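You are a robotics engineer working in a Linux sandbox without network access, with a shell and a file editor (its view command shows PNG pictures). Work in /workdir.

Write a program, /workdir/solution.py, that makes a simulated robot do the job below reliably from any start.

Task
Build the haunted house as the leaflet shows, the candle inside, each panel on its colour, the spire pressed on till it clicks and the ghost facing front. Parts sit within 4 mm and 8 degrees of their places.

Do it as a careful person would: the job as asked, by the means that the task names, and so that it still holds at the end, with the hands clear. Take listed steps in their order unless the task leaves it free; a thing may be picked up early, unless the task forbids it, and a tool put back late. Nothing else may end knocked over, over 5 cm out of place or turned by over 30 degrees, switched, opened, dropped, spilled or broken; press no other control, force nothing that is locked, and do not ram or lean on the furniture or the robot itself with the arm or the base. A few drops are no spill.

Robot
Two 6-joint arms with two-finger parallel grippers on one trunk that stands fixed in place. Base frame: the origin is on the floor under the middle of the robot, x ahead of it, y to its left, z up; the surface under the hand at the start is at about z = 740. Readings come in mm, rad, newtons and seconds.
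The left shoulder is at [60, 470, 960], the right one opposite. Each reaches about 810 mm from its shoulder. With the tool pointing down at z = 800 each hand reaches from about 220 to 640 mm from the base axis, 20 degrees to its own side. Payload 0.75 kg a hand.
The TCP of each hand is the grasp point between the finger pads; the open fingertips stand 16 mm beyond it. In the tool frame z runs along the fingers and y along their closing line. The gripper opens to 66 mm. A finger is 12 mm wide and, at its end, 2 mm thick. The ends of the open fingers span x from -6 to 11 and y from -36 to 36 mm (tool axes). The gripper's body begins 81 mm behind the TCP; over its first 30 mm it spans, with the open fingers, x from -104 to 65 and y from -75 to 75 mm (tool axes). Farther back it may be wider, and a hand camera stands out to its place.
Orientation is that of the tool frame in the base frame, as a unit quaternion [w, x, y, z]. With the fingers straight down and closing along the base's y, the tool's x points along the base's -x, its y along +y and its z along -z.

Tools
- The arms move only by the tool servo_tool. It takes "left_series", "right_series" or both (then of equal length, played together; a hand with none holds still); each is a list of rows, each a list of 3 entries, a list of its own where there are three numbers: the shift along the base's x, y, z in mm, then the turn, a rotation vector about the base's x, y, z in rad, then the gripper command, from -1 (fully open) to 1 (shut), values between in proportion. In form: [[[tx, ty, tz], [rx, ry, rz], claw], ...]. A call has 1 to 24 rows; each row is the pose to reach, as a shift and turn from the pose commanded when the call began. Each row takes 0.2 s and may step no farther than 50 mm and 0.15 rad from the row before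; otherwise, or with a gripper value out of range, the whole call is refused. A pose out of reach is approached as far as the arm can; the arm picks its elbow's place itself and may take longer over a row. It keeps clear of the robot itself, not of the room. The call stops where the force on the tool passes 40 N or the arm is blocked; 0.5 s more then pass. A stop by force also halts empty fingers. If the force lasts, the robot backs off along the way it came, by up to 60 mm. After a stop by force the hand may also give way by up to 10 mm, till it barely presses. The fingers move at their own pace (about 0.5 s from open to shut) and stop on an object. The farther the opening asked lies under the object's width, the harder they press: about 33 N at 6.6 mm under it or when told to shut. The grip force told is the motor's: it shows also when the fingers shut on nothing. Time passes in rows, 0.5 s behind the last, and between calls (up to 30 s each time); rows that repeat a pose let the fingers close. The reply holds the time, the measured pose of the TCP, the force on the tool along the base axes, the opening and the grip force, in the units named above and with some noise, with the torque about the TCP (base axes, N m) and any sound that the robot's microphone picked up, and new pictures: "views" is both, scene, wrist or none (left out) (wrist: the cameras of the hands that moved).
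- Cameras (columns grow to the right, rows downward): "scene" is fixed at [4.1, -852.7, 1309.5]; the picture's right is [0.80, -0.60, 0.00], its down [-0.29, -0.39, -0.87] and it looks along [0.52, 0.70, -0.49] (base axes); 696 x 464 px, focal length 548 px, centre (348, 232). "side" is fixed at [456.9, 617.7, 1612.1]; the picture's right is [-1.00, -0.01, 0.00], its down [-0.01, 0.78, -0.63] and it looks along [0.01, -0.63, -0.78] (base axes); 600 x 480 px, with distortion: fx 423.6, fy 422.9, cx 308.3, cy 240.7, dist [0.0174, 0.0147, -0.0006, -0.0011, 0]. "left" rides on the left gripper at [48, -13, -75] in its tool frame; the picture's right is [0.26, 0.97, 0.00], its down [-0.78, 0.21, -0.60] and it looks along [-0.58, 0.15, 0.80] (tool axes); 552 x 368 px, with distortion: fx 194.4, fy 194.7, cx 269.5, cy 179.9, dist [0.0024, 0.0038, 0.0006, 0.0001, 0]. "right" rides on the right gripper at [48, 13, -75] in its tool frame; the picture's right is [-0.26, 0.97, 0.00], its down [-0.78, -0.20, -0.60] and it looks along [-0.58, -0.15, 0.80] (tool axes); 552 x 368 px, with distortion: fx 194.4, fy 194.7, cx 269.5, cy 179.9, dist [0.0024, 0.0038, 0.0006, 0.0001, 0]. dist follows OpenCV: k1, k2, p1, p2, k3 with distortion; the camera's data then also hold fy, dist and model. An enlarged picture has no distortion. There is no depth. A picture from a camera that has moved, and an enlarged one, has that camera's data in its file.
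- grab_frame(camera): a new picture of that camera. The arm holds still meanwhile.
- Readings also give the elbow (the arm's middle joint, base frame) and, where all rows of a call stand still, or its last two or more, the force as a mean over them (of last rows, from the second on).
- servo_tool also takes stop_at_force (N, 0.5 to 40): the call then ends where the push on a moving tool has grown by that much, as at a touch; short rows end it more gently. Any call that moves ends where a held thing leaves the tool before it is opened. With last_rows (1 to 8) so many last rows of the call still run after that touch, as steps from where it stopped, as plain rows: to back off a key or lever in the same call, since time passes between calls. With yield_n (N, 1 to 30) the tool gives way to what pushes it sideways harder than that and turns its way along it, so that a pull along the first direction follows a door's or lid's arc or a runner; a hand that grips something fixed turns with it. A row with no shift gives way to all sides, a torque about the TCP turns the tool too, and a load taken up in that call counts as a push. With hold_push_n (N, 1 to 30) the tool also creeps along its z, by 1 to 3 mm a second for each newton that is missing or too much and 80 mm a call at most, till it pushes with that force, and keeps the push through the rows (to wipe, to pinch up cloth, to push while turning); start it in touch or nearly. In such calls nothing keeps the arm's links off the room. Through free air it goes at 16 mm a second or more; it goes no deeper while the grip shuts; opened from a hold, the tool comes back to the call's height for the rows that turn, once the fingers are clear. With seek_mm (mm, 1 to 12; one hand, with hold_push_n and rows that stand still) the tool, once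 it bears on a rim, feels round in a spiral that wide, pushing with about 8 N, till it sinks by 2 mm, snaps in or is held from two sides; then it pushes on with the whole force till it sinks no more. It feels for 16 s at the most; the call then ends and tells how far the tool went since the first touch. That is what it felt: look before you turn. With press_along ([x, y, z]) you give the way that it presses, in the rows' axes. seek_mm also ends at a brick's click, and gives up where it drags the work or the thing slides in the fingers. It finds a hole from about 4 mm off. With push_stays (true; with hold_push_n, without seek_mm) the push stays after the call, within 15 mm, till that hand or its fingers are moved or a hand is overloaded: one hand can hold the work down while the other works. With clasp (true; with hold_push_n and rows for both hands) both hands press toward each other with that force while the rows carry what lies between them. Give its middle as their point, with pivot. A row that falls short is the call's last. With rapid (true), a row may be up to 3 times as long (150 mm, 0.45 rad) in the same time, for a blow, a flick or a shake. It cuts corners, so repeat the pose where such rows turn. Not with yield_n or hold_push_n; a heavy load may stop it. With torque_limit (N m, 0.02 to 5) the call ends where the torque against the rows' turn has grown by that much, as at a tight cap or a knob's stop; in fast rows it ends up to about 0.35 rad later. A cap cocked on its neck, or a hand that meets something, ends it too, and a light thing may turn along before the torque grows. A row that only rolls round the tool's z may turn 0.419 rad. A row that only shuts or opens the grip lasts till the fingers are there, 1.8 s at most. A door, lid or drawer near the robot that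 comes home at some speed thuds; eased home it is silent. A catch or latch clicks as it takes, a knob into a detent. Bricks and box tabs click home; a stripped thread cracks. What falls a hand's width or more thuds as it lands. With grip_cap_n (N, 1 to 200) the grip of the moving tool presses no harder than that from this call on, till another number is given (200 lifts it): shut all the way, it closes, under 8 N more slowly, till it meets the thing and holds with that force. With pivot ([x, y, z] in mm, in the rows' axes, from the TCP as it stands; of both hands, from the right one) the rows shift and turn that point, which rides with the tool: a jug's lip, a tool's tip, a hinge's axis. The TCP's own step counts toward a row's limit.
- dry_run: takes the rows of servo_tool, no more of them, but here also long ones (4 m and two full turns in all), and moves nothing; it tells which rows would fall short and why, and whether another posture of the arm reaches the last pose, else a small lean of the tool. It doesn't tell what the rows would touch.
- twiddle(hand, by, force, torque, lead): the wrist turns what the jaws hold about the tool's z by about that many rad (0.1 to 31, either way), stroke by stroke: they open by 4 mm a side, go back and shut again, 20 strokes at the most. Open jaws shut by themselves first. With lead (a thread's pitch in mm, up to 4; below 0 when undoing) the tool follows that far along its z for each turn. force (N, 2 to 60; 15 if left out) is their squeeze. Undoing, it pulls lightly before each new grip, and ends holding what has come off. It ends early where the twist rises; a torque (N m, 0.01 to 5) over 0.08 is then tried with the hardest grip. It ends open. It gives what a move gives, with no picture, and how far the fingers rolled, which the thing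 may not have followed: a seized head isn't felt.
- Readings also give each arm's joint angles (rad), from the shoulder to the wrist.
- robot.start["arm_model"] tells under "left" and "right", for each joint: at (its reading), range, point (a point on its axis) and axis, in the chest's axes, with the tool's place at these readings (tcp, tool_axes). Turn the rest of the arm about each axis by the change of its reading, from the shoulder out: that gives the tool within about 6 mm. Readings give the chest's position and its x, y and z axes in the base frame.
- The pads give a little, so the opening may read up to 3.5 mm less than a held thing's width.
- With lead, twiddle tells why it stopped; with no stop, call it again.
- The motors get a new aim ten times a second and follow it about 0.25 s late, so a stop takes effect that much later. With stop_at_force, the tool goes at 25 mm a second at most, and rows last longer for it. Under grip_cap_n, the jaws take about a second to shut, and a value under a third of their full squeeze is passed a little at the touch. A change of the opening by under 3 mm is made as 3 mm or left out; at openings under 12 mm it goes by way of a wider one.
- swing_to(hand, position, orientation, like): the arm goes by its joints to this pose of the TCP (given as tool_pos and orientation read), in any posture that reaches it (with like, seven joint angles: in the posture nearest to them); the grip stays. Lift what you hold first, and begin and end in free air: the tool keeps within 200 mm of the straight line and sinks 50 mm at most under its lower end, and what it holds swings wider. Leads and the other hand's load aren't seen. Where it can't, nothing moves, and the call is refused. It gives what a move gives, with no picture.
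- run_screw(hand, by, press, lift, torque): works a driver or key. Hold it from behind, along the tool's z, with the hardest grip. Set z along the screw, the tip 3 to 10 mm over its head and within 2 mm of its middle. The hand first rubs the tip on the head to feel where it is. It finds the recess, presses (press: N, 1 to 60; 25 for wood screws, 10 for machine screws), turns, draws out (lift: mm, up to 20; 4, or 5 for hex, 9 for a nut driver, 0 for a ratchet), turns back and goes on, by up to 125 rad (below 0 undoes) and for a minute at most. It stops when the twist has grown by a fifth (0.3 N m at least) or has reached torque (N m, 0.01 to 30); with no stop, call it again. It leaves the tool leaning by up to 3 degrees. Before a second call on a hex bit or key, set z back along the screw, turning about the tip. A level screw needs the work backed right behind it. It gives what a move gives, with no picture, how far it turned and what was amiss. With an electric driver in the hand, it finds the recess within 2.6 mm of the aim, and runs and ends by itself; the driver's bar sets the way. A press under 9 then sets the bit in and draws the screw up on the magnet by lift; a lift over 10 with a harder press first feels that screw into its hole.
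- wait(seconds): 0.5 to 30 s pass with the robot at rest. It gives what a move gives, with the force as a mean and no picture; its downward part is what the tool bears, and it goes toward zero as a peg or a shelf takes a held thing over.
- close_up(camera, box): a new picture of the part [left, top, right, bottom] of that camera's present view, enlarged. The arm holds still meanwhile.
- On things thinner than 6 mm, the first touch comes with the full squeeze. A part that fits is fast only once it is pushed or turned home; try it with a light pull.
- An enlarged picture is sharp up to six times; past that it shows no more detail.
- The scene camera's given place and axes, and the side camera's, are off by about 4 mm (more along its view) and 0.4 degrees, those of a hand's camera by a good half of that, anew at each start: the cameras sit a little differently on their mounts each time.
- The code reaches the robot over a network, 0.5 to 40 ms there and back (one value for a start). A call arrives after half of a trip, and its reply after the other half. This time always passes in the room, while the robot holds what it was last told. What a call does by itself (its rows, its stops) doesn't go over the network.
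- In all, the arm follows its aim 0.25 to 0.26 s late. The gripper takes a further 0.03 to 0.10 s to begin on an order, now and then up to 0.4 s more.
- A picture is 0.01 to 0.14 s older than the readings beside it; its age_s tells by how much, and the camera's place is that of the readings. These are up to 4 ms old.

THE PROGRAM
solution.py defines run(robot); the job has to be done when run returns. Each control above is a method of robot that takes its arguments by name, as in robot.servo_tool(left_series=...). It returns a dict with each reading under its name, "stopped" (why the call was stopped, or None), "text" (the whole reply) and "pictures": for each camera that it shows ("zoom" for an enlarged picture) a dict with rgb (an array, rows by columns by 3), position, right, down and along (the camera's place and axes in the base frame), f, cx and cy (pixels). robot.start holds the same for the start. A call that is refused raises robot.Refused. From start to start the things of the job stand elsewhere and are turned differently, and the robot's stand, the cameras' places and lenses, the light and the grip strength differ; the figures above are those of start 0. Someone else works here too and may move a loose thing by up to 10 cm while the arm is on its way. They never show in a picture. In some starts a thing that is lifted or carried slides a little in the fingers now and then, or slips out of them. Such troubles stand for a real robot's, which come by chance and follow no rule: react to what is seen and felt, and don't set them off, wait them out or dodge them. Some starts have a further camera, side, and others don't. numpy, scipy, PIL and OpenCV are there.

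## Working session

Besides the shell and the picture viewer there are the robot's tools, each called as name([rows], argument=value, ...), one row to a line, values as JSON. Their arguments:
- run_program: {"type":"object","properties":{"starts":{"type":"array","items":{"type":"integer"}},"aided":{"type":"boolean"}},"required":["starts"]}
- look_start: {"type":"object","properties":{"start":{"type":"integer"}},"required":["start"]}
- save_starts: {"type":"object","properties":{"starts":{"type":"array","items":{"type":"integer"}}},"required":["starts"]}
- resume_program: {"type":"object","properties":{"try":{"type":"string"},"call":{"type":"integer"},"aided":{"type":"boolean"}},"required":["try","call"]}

Start 0 reads:
time_s: 0.0
left_tool_pos: [277.3, 86.4, 1082.6]
left_orientation: [-0.003, 0.0, 1.0, 0.006]
left_ft_force: [0.2, 0.7, 0.6]
left_wrist_torque: [-0.01, -0.02, 0.0]
left_opening: 66.1
left_grip_force: 0.1
left_joint angles: [1.056, 0.312, 0.0, 1.075, 0.0, 1.77, 1.054]
left_elbow: [133.0, 341.1, 1227.1]
right_tool_pos: [307.9, -175.8, 1070.2]
right_orientation: [-0.003, 0.0, 1.0, -0.004]
right_ft_force: [-0.1, 0.9, -0.1]
right_wrist_torque: [-0.02, 0.0, -0.01]
right_opening: 66.1
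right_grip_force: 0.1
right_joint angles: [0.871, 0.094, 0.0, 1.421, -0.002, 1.637, 0.869]
right_elbow: [116.0, -402.9, 1252.9]
chest position: [-0.0, 0.0, 960.1]
chest axes: [[1.0, 0.0, 0.0], [0.0, 1.0, 0.0], [0.0, 0.0, 1.0]]
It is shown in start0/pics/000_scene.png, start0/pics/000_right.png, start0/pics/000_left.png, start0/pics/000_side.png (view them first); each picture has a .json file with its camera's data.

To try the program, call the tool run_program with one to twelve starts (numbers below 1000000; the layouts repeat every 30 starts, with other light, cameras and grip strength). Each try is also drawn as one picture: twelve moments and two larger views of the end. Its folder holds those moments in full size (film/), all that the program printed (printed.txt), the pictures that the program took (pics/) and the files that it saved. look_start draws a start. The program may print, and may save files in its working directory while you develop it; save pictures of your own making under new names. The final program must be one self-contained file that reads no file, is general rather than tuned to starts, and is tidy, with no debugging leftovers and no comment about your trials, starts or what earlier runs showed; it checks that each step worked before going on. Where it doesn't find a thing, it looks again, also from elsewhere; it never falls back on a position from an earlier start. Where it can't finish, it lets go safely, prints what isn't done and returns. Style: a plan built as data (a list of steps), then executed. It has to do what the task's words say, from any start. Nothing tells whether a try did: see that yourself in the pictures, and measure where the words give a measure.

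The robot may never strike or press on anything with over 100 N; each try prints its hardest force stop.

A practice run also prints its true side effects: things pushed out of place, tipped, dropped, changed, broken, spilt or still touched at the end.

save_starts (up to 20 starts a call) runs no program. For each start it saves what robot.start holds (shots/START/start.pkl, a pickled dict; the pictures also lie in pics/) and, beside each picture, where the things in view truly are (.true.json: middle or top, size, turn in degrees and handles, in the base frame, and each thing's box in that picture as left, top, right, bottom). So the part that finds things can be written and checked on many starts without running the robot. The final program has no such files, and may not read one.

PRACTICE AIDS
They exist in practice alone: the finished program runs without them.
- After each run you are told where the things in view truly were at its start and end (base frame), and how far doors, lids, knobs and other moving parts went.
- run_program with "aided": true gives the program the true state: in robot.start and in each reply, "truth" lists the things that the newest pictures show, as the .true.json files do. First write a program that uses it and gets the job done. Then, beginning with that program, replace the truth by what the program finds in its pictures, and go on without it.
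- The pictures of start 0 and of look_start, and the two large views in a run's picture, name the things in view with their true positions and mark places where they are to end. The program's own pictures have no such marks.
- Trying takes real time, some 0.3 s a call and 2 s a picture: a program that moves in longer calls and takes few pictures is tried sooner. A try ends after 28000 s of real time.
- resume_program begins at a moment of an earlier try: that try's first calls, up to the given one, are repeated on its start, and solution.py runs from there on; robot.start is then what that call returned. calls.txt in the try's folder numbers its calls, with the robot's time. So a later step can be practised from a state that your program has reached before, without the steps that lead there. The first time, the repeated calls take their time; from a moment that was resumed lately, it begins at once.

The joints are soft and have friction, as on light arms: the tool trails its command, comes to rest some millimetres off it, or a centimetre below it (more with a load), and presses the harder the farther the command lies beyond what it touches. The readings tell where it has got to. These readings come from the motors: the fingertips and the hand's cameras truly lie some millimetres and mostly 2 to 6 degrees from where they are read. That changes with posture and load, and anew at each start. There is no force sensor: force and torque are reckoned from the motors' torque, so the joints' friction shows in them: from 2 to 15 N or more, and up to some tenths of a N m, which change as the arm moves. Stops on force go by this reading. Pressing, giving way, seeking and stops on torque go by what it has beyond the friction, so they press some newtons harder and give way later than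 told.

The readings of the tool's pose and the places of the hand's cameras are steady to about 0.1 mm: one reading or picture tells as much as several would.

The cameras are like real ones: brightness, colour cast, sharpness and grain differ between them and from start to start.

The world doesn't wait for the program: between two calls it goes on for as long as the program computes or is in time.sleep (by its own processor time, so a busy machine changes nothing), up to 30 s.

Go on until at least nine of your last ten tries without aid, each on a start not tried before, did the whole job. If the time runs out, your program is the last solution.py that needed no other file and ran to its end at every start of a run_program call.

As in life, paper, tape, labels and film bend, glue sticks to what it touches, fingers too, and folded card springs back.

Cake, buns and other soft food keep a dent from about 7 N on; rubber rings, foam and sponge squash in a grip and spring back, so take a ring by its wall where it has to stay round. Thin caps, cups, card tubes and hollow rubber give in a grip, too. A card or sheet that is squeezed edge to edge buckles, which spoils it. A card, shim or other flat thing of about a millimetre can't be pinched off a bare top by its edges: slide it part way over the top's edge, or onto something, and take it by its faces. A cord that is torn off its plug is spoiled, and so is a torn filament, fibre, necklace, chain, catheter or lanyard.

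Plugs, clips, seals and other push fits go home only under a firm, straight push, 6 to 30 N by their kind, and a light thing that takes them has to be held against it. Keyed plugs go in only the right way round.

```bash
cd /workdir; ls -laR . | head -50; cat start0/pics/*.json; nproc; free -g; python3 -V; pip list 2>/dev/null
```

```text
.:
total 16
drwxr-xr-x  4 agent agent 4096 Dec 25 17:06 .
drwxr-xr-x 22 root  root  4096 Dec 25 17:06 ..
drwxr-xr-x  2 agent agent 4096 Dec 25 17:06 pics
drwxr-xr-x  3 agent agent 4096 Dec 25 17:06 start0

./pics:
total 8
drwxr-xr-x 2 agent agent 4096 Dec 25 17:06 .
drwxr-xr-x 4 agent agent 4096 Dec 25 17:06 ..

./start0:
total 12
drwxr-xr-x 3 agent agent 4096 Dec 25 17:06 .
drwxr-xr-x 4 agent agent 4096 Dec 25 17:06 ..
drwxr-xr-x 2 agent agent 4096 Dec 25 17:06 pics

./start0/pics:
total 1480
drwxr-xr-x 2 agent agent   4096 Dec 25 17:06 .
drwxr-xr-x 3 agent agent   4096 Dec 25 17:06 ..
-rw-r--r-- 1 agent agent    271 Jan  1  1970 000_left.json
-rw-r--r-- 1 agent agent 301694 Jan  1  1970 000_left.png
-rw-r--r-- 1 agent agent    276 Jan  1  1970 000_right.json
-rw-r--r-- 1 agent agent 260144 Jan  1  1970 000_right.png
-rw-r--r-- 1 agent agent    194 Jan  1  1970 000_scene.json
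-rw-r--r-- 1 agent agent 497724 Jan  1  1970 000_scene.png
-rw-r--r-- 1 agent agent    276 Jan  1  1970 000_side.json
-rw-r--r-- 1 agent agent 422418 Jan  1  1970 000_side.png
{"position": [230.6, 72.9, 1157.3], "right": [-0.2551, 0.9668, 0.0142], "down": [0.7792, 0.1969, 0.5951], "along": [0.5725, 0.1628, -0.8036], "f": 194.4, "cx": 269.5, "cy": 179.9, "fy": 194.7, "dist": [0.0024, 0.0038, 0.0006, 0.0001, 0], "model": "radial", "age_s": 0.04}{"position": [261.0, -162.7, 1145.9], "right": [0.2561, 0.9666, -0.0091], "down": [0.7783, -0.2006, 0.5949], "along": [0.5732, -0.1595, -0.8037], "f": 194.4, "cx": 269.5, "cy": 179.9, "fy": 194.7, "dist": [0.0024, 0.0038, 0.0006, 0.0001, 0], "model": "radial", "age_s": 0.017}{"position": [4.1, -852.7, 1309.5], "right": [0.8012, -0.5983, 0.0], "down": [-0.2904, -0.3889, -0.8743], "along": [0.5231, 0.7005, -0.4854], "f": 548.3, "cx": 348.0, "cy": 232.0, "age_s": 0.07}{"position": [456.9, 617.7, 1612.1], "right": [-0.9999, -0.0115, 0.0], "down": [-0.0089, 0.7775, -0.6288], "along": [0.0072, -0.6287, -0.7776], "f": 423.6, "cx": 308.3, "cy": 240.7, "fy": 422.9, "dist": [0.0174, 0.0147, -0.0006, -0.0011, 0], "model": "radial", "age_s": 0.104}2
               total        used        free      shared  buff/cache   available
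Mem:               3           0           3           0           0           3
Swap:              0           0           0
Python 3.13.15
```

View /workdir/start0/pics/000_scene.png

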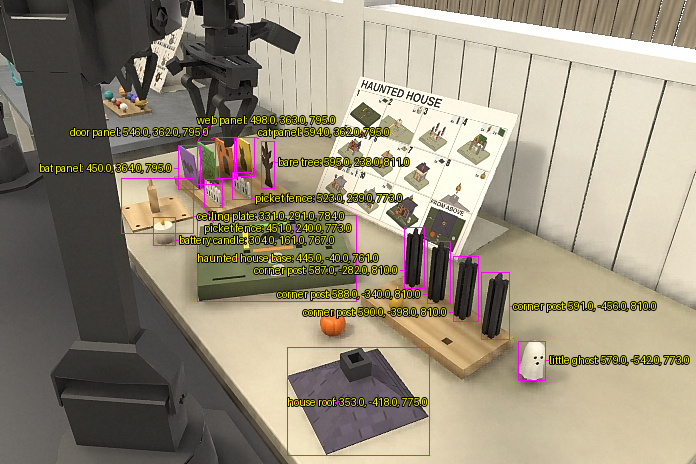

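View /workdir/start0/pics/000_right.png

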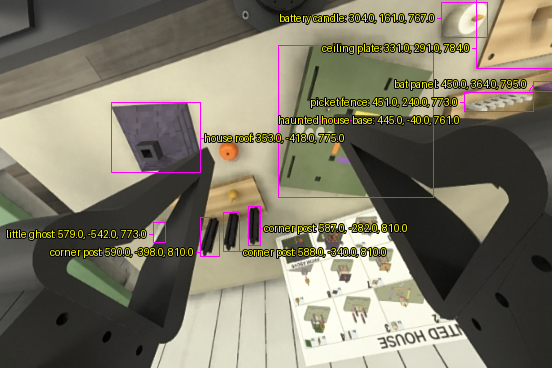

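View /workdir/start0/pics/000_left.png

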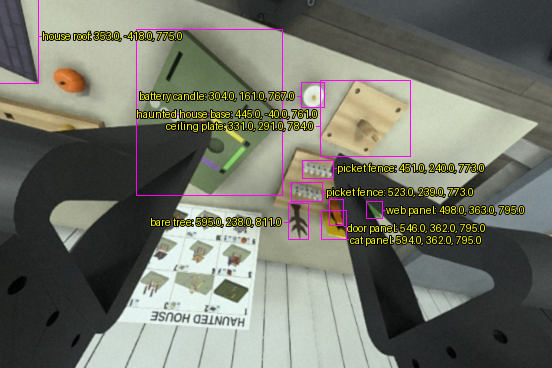

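View /workdir/start0/pics/000_side.png

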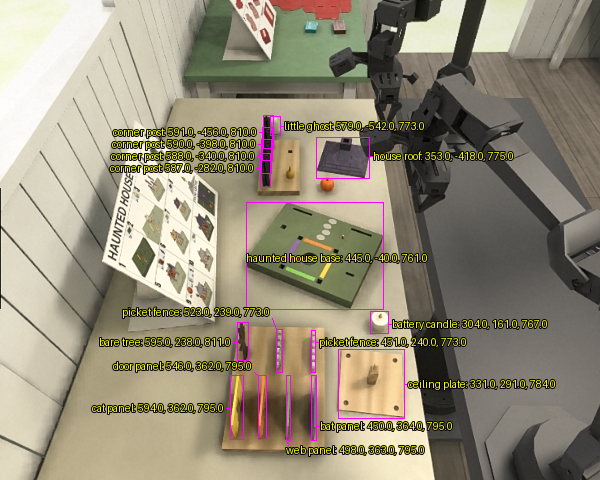

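save_starts(starts=[0,1,2,3,4,5,6,7,8,9,10,11,12,13,14,15,16,17,18,19])

```text
shots/0: start.pkl, pics/000_scene.true.json, pics/000_right.true.json, pics/000_left.true.json, pics/000_side.true.json
shots/1: start.pkl, pics/000_scene.true.json, pics/000_right.true.json, pics/000_left.true.json, pics/000_side.true.json
shots/2: start.pkl, pics/000_scene.true.json, pics/000_right.true.json, pics/000_left.true.json, pics/000_side.true.json
shots/3: start.pkl, pics/000_scene.true.json, pics/000_right.true.json, pics/000_left.true.json, pics/000_side.true.json
shots/4: start.pkl, pics/000_scene.true.json, pics/000_right.true.json, pics/000_left.true.json, pics/000_side.true.json
shots/5: start.pkl, pics/000_scene.true.json, pics/000_right.true.json, pics/000_left.true.json, pics/000_side.true.json
shots/6: start.pkl, pics/000_scene.true.json, pics/000_right.true.json, pics/000_left.true.json, pics/000_side.true.json
shots/7: start.pkl, pics/000_scene.true.json, pics/000_right.true.json, pics/000_left.true.json, pics/000_side.true.json
shots/8: start.pkl, pics/000_scene.true.json, pics/000_right.true.json, pics/000_left.true.json, pics/000_side.true.json
shots/9: start.pkl, pics/000_scene.true.json, pics/000_right.true.json, pics/000_left.true.json, pics/000_side.true.json
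shots/10: start.pkl, pics/000_scene.true.json, pics/000_right.true.json, pics/000_left.true.json, pics/000_side.true.json
shots/11: start.pkl, pics/000_scene.true.json, pics/000_right.true.json, pics/000_left.true.json, pics/000_side.true.json
shots/12: start.pkl, pics/000_scene.true.json, pics/000_right.true.json, pics/000_left.true.json, pics/000_side.true.json
shots/13: start.pkl, pics/000_scene.true.json, pics/000_right.true.json, pics/000_left.true.json, pics/000_side.true.json
shots/14: start.pkl, pics/000_scene.true.json, pics/000_right.true.json, pics/000_left.true.json, pics/000_side.true.json
shots/15: start.pkl, pics/000_scene.true.json, pics/000_right.true.json, pics/000_left.true.json, pics/000_side.true.json
shots/16: start.pkl, pics/000_scene.true.json, pics/000_right.true.json, pics/000_left.true.json, pics/000_side.true.json
shots/17: start.pkl, pics/000_scene.true.json, pics/000_right.true.json, pics/000_left.true.json, pics/000_side.true.json
shots/18: start.pkl, pics/000_scene.true.json, pics/000_right.true.json, pics/000_left.true.json, pics/000_side.true.json
shots/19: start.pkl, pics/000_scene.true.json, pics/000_right.true.json, pics/000_left.true.json, pics/000_side.true.json
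```

```bash
cd /workdir; ls -la shots/0 shots/0/pics; cat shots/0/pics/000_scene.true.json; echo; python3 -c "
import pickle
d=pickle.load(open('shots/0/start.pkl','rb'))
for k,v in d.items():
    if k=='pictures':
        for c,p in v.items(): print(c,{a:(b if a!='rgb' else b.shape) for a,b in p.items()})
    else: print(k,repr(v))
"; python3 -c "
import numpy,scipy,cv2,PIL;print(numpy.__version__,scipy.__version__,cv2.__version__,PIL.__version__)"
```

```text
shots/0:
total 3000
drwxr-xr-x  3 agent agent    4096 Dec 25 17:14 .
drwxr-xr-x 22 agent agent    4096 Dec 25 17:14 ..
drwxr-xr-x  2 agent agent    4096 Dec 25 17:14 pics
-rw-r--r--  1 agent agent 3057033 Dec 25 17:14 start.pkl

shots/0/pics:
total 1456
drwxr-xr-x 2 agent agent   4096 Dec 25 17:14 .
drwxr-xr-x 3 agent agent   4096 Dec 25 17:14 ..
-rw-r--r-- 1 agent agent    271 Jan  1  1970 000_left.json
-rw-r--r-- 1 agent agent 297135 Jan  1  1970 000_left.png
-rw-r--r-- 1 agent agent   2583 Jan  1  1970 000_left.true.json
-rw-r--r-- 1 agent agent    276 Jan  1  1970 000_right.json
-rw-r--r-- 1 agent agent 252014 Jan  1  1970 000_right.png
-rw-r--r-- 1 agent agent   2580 Jan  1  1970 000_right.true.json
-rw-r--r-- 1 agent agent    194 Jan  1  1970 000_scene.json
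-rw-r--r-- 1 agent agent 488536 Jan  1  1970 000_scene.png
-rw-r--r-- 1 agent agent   2762 Jan  1  1970 000_scene.true.json
-rw-r--r-- 1 agent agent    276 Jan  1  1970 000_side.json
-rw-r--r-- 1 agent agent 404137 Jan  1  1970 000_side.png
-rw-r--r-- 1 agent agent   2762 Jan  1  1970 000_side.true.json
{"time_s": 0.0, "things": [{"name": "haunted house base", "centre": [445.0, -40.0, 761.0], "size": [280.0, 220.0, 43.0], "yaw": -25.0, "tilt": 0, "foot_top_z": [740.0, 783.0], "box": [197, 215, 356, 301]}, {"name": "battery candle", "centre": [304.0, 161.0, 767.0], "size": [38.0, 38.0, 55.0], "yaw": -84.0, "tilt": 0, "foot_top_z": [740.0, 795.0], "box": [153, 217, 175, 245]}, {"name": "corner post", "centre": [587.0, -282.0, 810.0], "size": [20.0, 20.0, 126.0], "yaw": -89.0, "tilt": 0, "foot_top_z": [747.0, 873.0], "box": [404, 227, 424, 288]}, {"name": "corner post", "centre": [588.0, -340.0, 810.0], "size": [20.0, 20.0, 126.0], "yaw": -89.0, "tilt": 0, "foot_top_z": [747.0, 873.0], "box": [427, 241, 450, 303]}, {"name": "corner post", "centre": [590.0, -398.0, 810.0], "size": [20.0, 20.0, 126.0], "yaw": -89.0, "tilt": 0, "foot_top_z": [747.0, 873.0], "box": [453, 256, 478, 321]}, {"name": "corner post", "centre": [591.0, -456.0, 810.0], "size": [20.0, 20.0, 126.0], "yaw": -89.0, "tilt": 0, "foot_top_z": [747.0, 873.0], "box": [481, 272, 509, 339]}, {"name": "door panel", "centre": [546.0, 362.0, 795.0], "size": [89.0, 4.0, 99.0], "yaw": -91.0, "tilt": 3, "foot_top_z": [746.0, 845.0], "box": [215, 137, 236, 178]}, {"name": "bat panel", "centre": [450.0, 364.0, 795.0], "size": [89.0, 4.0, 99.0], "yaw": -91.0, "tilt": 3, "foot_top_z": [746.0, 845.0], "box": [178, 145, 200, 189]}, {"name": "cat panel", "centre": [594.0, 362.0, 795.0], "size": [89.0, 4.0, 99.0], "yaw": -91.0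, "tilt": 3, "foot_top_z": [746.0, 845.0], "box": [234, 137, 254, 176]}, {"name": "web panel", "centre": [498.0, 363.0, 795.0], "size": [89.0, 4.0, 99.0], "yaw": -91.0, "tilt": 3, "foot_top_z": [746.0, 845.0], "box": [197, 141, 219, 184]}, {"name": "ceiling plate", "centre": [331.0, 291.0, 784.0], "size": [130.0, 130.0, 88.0], "yaw": -96.0, "tilt": 0, "foot_top_z": [740.0, 828.0], "box": [121, 178, 193, 233]}, {"name": "house roof", "centre": [353.0, -418.0, 775.0], "size": [148.0, 148.0, 70.0], "yaw": 167.0, "tilt": 0, "foot_top_z": [740.0, 810.0], "box": [287, 347, 429, 455]}, {"name": "bare tree", "centre": [595.0, 238.0, 811.0], "size": [54.0, 6.0, 128.0], "yaw": -91.0, "tilt": 0, "foot_top_z": [747.0, 875.0], "box": [261, 141, 274, 188]}, {"name": "little ghost", "centre": [579.0, -542.0, 773.0], "size": [34.0, 34.0, 66.0], "yaw": -34.0, "tilt": 0, "foot_top_z": [740.0, 806.0], "box": [518, 341, 545, 380]}, {"name": "picket fence", "centre": [451.0, 240.0, 773.0], "size": [80.0, 6.0, 53.0], "yaw": -91.0, "tilt": 0, "foot_top_z": [747.0, 800.0], "box": [204, 179, 222, 207]}, {"name": "picket fence", "centre": [523.0, 239.0, 773.0], "size": [80.0, 6.0, 53.0], "yaw": -91.0, "tilt": 0, "foot_top_z": [747.0, 800.0], "box": [232, 172, 251, 199]}]}
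stopped None
text 'time_s: 0.0\nleft_tool_pos: [277.3, 86.4, 1082.6]\nleft_orientation: [-0.003, 0.0, 1.0, 0.006]\nleft_ft_force: [0.2, 0.7, 0.6]\nleft_wrist_torque: [-0.01, -0.02, 0.0]\nleft_opening: 66.1\nleft_grip_force: 0.1\nleft_joint angles: [1.056, 0.312, 0.0, 1.075, 0.0, 1.77, 1.054]\nleft_elbow: [133.0, 341.1, 1227.1]\nright_tool_pos: [307.9, -175.8, 1070.2]\nright_orientation: [-0.003, 0.0, 1.0, -0.004]\nright_ft_force: [-0.1, 0.9, -0.1]\nright_wrist_torque: [-0.02, 0.0, -0.01]\nright_opening: 66.1\nright_grip_force: 0.1\nright_joint angles: [0.871, 0.094, 0.0, 1.421, -0.002, 1.637, 0.869]\nright_elbow: [116.0, -402.9, 1252.9]\nchest position: [-0.0, 0.0, 960.1]\nchest axes: [[1.0, 0.0, 0.0], [0.0, 1.0, 0.0], [0.0, 0.0, 1.0]]'
time_s 0.0
left_tool_pos [277.3, 86.4, 1082.6]
left_orientation [-0.003, 0.0, 1.0, 0.006]
left_ft_force [0.2, 0.7, 0.6]
left_wrist_torque [-0.01, -0.02, 0.0]
left_opening 66.1
left_grip_force 0.1
left_joint angles [1.056, 0.312, 0.0, 1.075, 0.0, 1.77, 1.054]
left_elbow [133.0, 341.1, 1227.1]
right_tool_pos [307.9, -175.8, 1070.2]
right_orientation [-0.003, 0.0, 1.0, -0.004]
right_ft_force [-0.1, 0.9, -0.1]
right_wrist_torque [-0.02, 0.0, -0.01]
right_opening 66.1
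right_grip_force 0.1
right_joint angles [0.871, 0.094, 0.0, 1.421, -0.002, 1.637, 0.869]
right_elbow [116.0, -402.9, 1252.9]
chest position [-0.0, 0.0, 960.1]
chest axes [[1.0, 0.0, 0.0], [0.0, 1.0, 0.0], [0.0, 0.0, 1.0]]
scene {'position': array([   4.1, -852.7, 1309.5]), 'right': array([ 0.8012, -0.5983,  0.    ]), 'down': array([-0.2904, -0.3889, -0.8743]), 'along': array([ 0.5231,  0.7005, -0.4854]), 'f': 548.3, 'cx': 348.0, 'cy': 232.0, 'age_s': 0.07, 'rgb': (464, 696, 3)}
right {'position': array([ 261. , -162.7, 1145.9]), 'right': array([ 0.2561,  0.9666, -0.0091]), 'down': array([ 0.7783, -0.2006,  0.5949]), 'along': array([ 0.5732, -0.1595, -0.8037]), 'f': 194.4, 'cx': 269.5, 'cy': 179.9, 'fy': 194.7, 'dist': array([0.0024, 0.0038, 0.0006, 0.0001, 0.    ]), 'model': 'radial', 'age_s': 0.017, 'rgb': (368, 552, 3)}
left {'position': array([ 230.6,   72.9, 1157.3]), 'right': array([-0.2551,  0.9668,  0.0142]), 'down': array([0.7792, 0.1969, 0.5951]), 'along': array([ 0.5725,  0.1628, -0.8036]), 'f': 194.4, 'cx': 269.5, 'cy': 179.9, 'fy': 194.7, 'dist': array([0.0024, 0.0038, 0.0006, 0.0001, 0.    ]), 'model': 'radial', 'age_s': 0.04, 'rgb': (368, 552, 3)}
side {'position': array([ 456.9,  617.7, 1612.1]), 'right': array([-0.9999, -0.0115,  0.    ]), 'down': array([-0.0089,  0.7775, -0.6288]), 'along': array([ 0.0072, -0.6287, -0.7776]), 'f': 423.6, 'cx': 308.3, 'cy': 240.7, 'fy': 422.9, 'dist': array([ 0.0174,  0.0147, -0.0006, -0.0011,  0.    ]), 'model': 'radial', 'age_s': 0.104, 'rgb': (480, 600, 3)}
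arm_model {'left': {'at': [1.05558, 0.31172, 0.0, 1.0746, 0.0, 1.76941, 1.0547], 'range': [[-3.05433, 3.05433], [-1.81514, 1.22173], [0.0, 0.0], [0.03491, 3.10669], [-3.05433, 3.05433], [-1.8326, 2.19911], [-3.05433, 3.05433]], 'point': [[60.0, 470.0, -48.0], [60.0, 470.0, 0.0], [60.0, 470.0, 0.0], [133.3, 340.6, 267.3], [230.1, 169.5, 304.0], [278.6, 84.0, 322.3], [277.8, 85.3, 217.6]], 'axis': [[0.0, 0.0, -1.0], [0.8702, 0.4927, 0.0], [0.0, 0.0, 0.0], [0.8702, 0.4927, 0.0], [-0.4843, 0.8554, -0.1835], [0.8702, 0.4927, 0.0], [0.0069, -0.0122, 0.9999]], 'slides': [False, False, False, False, False, False, False], 'tcp': [277.2, 86.4, 122.6], 'tool_axes': [[-1.0, 0.0, 0.0062], [0.0001, 0.9999, 0.0122], [-0.0062, 0.0122, -0.9999]]}, 'right': {'at': [0.87144, 0.09338, 0.0, 1.42122, -0.00175, 1.63782, 0.86987], 'range': [[-3.05433, 3.05433], [-1.81514, 1.22173], [0.0, 0.0], [0.03491, 3.10669], [-3.05433, 3.05433], [-1.8326, 2.19911], [-3.05433, 3.05433]], 'point': [[60.0, -470.0, -48.1], [60.0, -470.0, 0.0], [60.0, -470.0, 0.0], [116.2, -403.2, 293.1], [244.7, -250.4, 304.4], [309.0, -174.0, 310.0], [308.4, -175.0, 205.2]], 'axis': [[0.0, 0.0, 1.0], [-0.7653, 0.6437, 0.0], [0.0, 0.0, 0.0], [-0.7653, 0.6437, 0.0], [0.6427, 0.7641, 0.0561], [-0.7652, 0.6438, -0.0017], [-0.0056, -0.0094, -0.9999]], 'slides': [False, False, False, False, False, False, False], 'tcp': [307.9, -175.9, 110.2], 'tool_axes': [[-1.0, -0.0007, 0.0048], [-0.0007, 1.0, -0.0093], [-0.0048, -0.0094, -0.9999]]}}
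2.3.5 1.16.1 4.12.0 12.3.0
```

save_starts(starts=[20,21,22,23,24,25,26,27,28,29,30,31,32,33,34,35,36,37,38,39])

```text
shots/20: start.pkl, pics/000_scene.true.json, pics/000_right.true.json, pics/000_left.true.json, pics/000_side.true.json
shots/21: start.pkl, pics/000_scene.true.json, pics/000_right.true.json, pics/000_left.true.json, pics/000_side.true.json
shots/22: start.pkl, pics/000_scene.true.json, pics/000_right.true.json, pics/000_left.true.json, pics/000_side.true.json
shots/23: start.pkl, pics/000_scene.true.json, pics/000_right.true.json, pics/000_left.true.json, pics/000_side.true.json
shots/24: start.pkl, pics/000_scene.true.json, pics/000_right.true.json, pics/000_left.true.json, pics/000_side.true.json
shots/25: start.pkl, pics/000_scene.true.json, pics/000_right.true.json, pics/000_left.true.json, pics/000_side.true.json
shots/26: start.pkl, pics/000_scene.true.json, pics/000_right.true.json, pics/000_left.true.json, pics/000_side.true.json
shots/27: start.pkl, pics/000_scene.true.json, pics/000_right.true.json, pics/000_left.true.json, pics/000_side.true.json
shots/28: start.pkl, pics/000_scene.true.json, pics/000_right.true.json, pics/000_left.true.json, pics/000_side.true.json
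shots/29: start.pkl, pics/000_scene.true.json, pics/000_right.true.json, pics/000_left.true.json, pics/000_side.true.json
shots/30: start.pkl, pics/000_scene.true.json, pics/000_right.true.json, pics/000_left.true.json, pics/000_side.true.json
shots/31: start.pkl, pics/000_scene.true.json, pics/000_right.true.json, pics/000_left.true.json, pics/000_side.true.json
shots/32: start.pkl, pics/000_scene.true.json, pics/000_right.true.json, pics/000_left.true.json, pics/000_side.true.json
shots/33: start.pkl, pics/000_scene.true.json, pics/000_right.true.json, pics/000_left.true.json, pics/000_side.true.json
shots/34: start.pkl, pics/000_scene.true.json, pics/000_right.true.json, pics/000_left.true.json, pics/000_side.true.json
shots/35: start.pkl, pics/000_scene.true.json, pics/000_right.true.json, pics/000_left.true.json, pics/000_side.true.json
shots/36: start.pkl, pics/000_scene.true.json, pics/000_right.true.json, pics/000_left.true.json, pics/000_side.true.json
shots/37: start.pkl, pics/000_scene.true.json, pics/000_right.true.json, pics/000_left.true.json, pics/000_side.true.json
shots/38: start.pkl, pics/000_scene.true.json, pics/000_right.true.json, pics/000_left.true.json, pics/000_side.true.json
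shots/39: start.pkl, pics/000_scene.true.json, pics/000_right.true.json, pics/000_left.true.json, pics/000_side.true.json
```

```bash
cd /workdir; mkdir -p dev v; cat > dev/mont.py <<'E'
import sys,cv2,numpy as np
def mont(files,out,cols=3,w=None):
    ims=[cv2.imread(f) if isinstance(f,str) else f for f in files]
    if w: ims=[cv2.resize(i,(w,int(i.shape[0]*w/i.shape[1])),interpolation=cv2.INTER_AREA if w<i.shape[1] else cv2.INTER_CUBIC) for i in ims]
    H=max(i.shape[0] for i in ims);W=max(i.shape[1] for i in ims)
    rows=(len(ims)+cols-1)//cols
    o=np.zeros((rows*H,cols*W,3),np.uint8)
    for k,i in enumerate(ims):
        o[k//cols*H:k//cols*H+i.shape[0],k%cols*W:k%cols*W+i.shape[1]]=i
        if isinstance(files[k],str): cv2.putText(o,files[k][-30:],(k%cols*W+3,k//cols*H+14),0,0.45,(0,0,255),1)
    cv2.imwrite(out,o)
if __name__=='__main__':
    mont(sys.argv[4:],sys.argv[1],int(sys.argv[2]),int(sys.argv[3]) or None)
E
python3 dev/mont.py v/a.png 3 0 shots/{0,1,2,3,4,5,6,7,8}/pics/000_scene.png
python3 - <<'E'
import json,pickle
for s in range(40):
    d=pickle.load(open(f'shots/{s}/start.pkl','rb'))
    T={}
    for c in ['scene','side','left','right']:
        try:
            for t in json.load(open(f'shots/{s}/pics/000_{c}.true.json'))['things']:
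                T[(t['name'],tuple(t['centre']))]=t
        except Exception as e: pass
    print(s,[k for k in ['scene','side'] if k in d],d['scene']['position'],d['left_tool_pos'],d['right_tool_pos'],d['chest position'],len(T))
    print('    ',' '.join(f"{t['name'].split()[-2][:3]}{t['name'].split()[-1][:3]}({t['centre'][0]:.0f},{t['centre'][1]:.0f},{t['yaw']:.0f})" for t in T.values()), T[list(T)[0]]['foot_top_z'])
E
```

```text
Traceback (most recent call last):
  File "<stdin>", line 10, in <module>
KeyError: 'scene'
```

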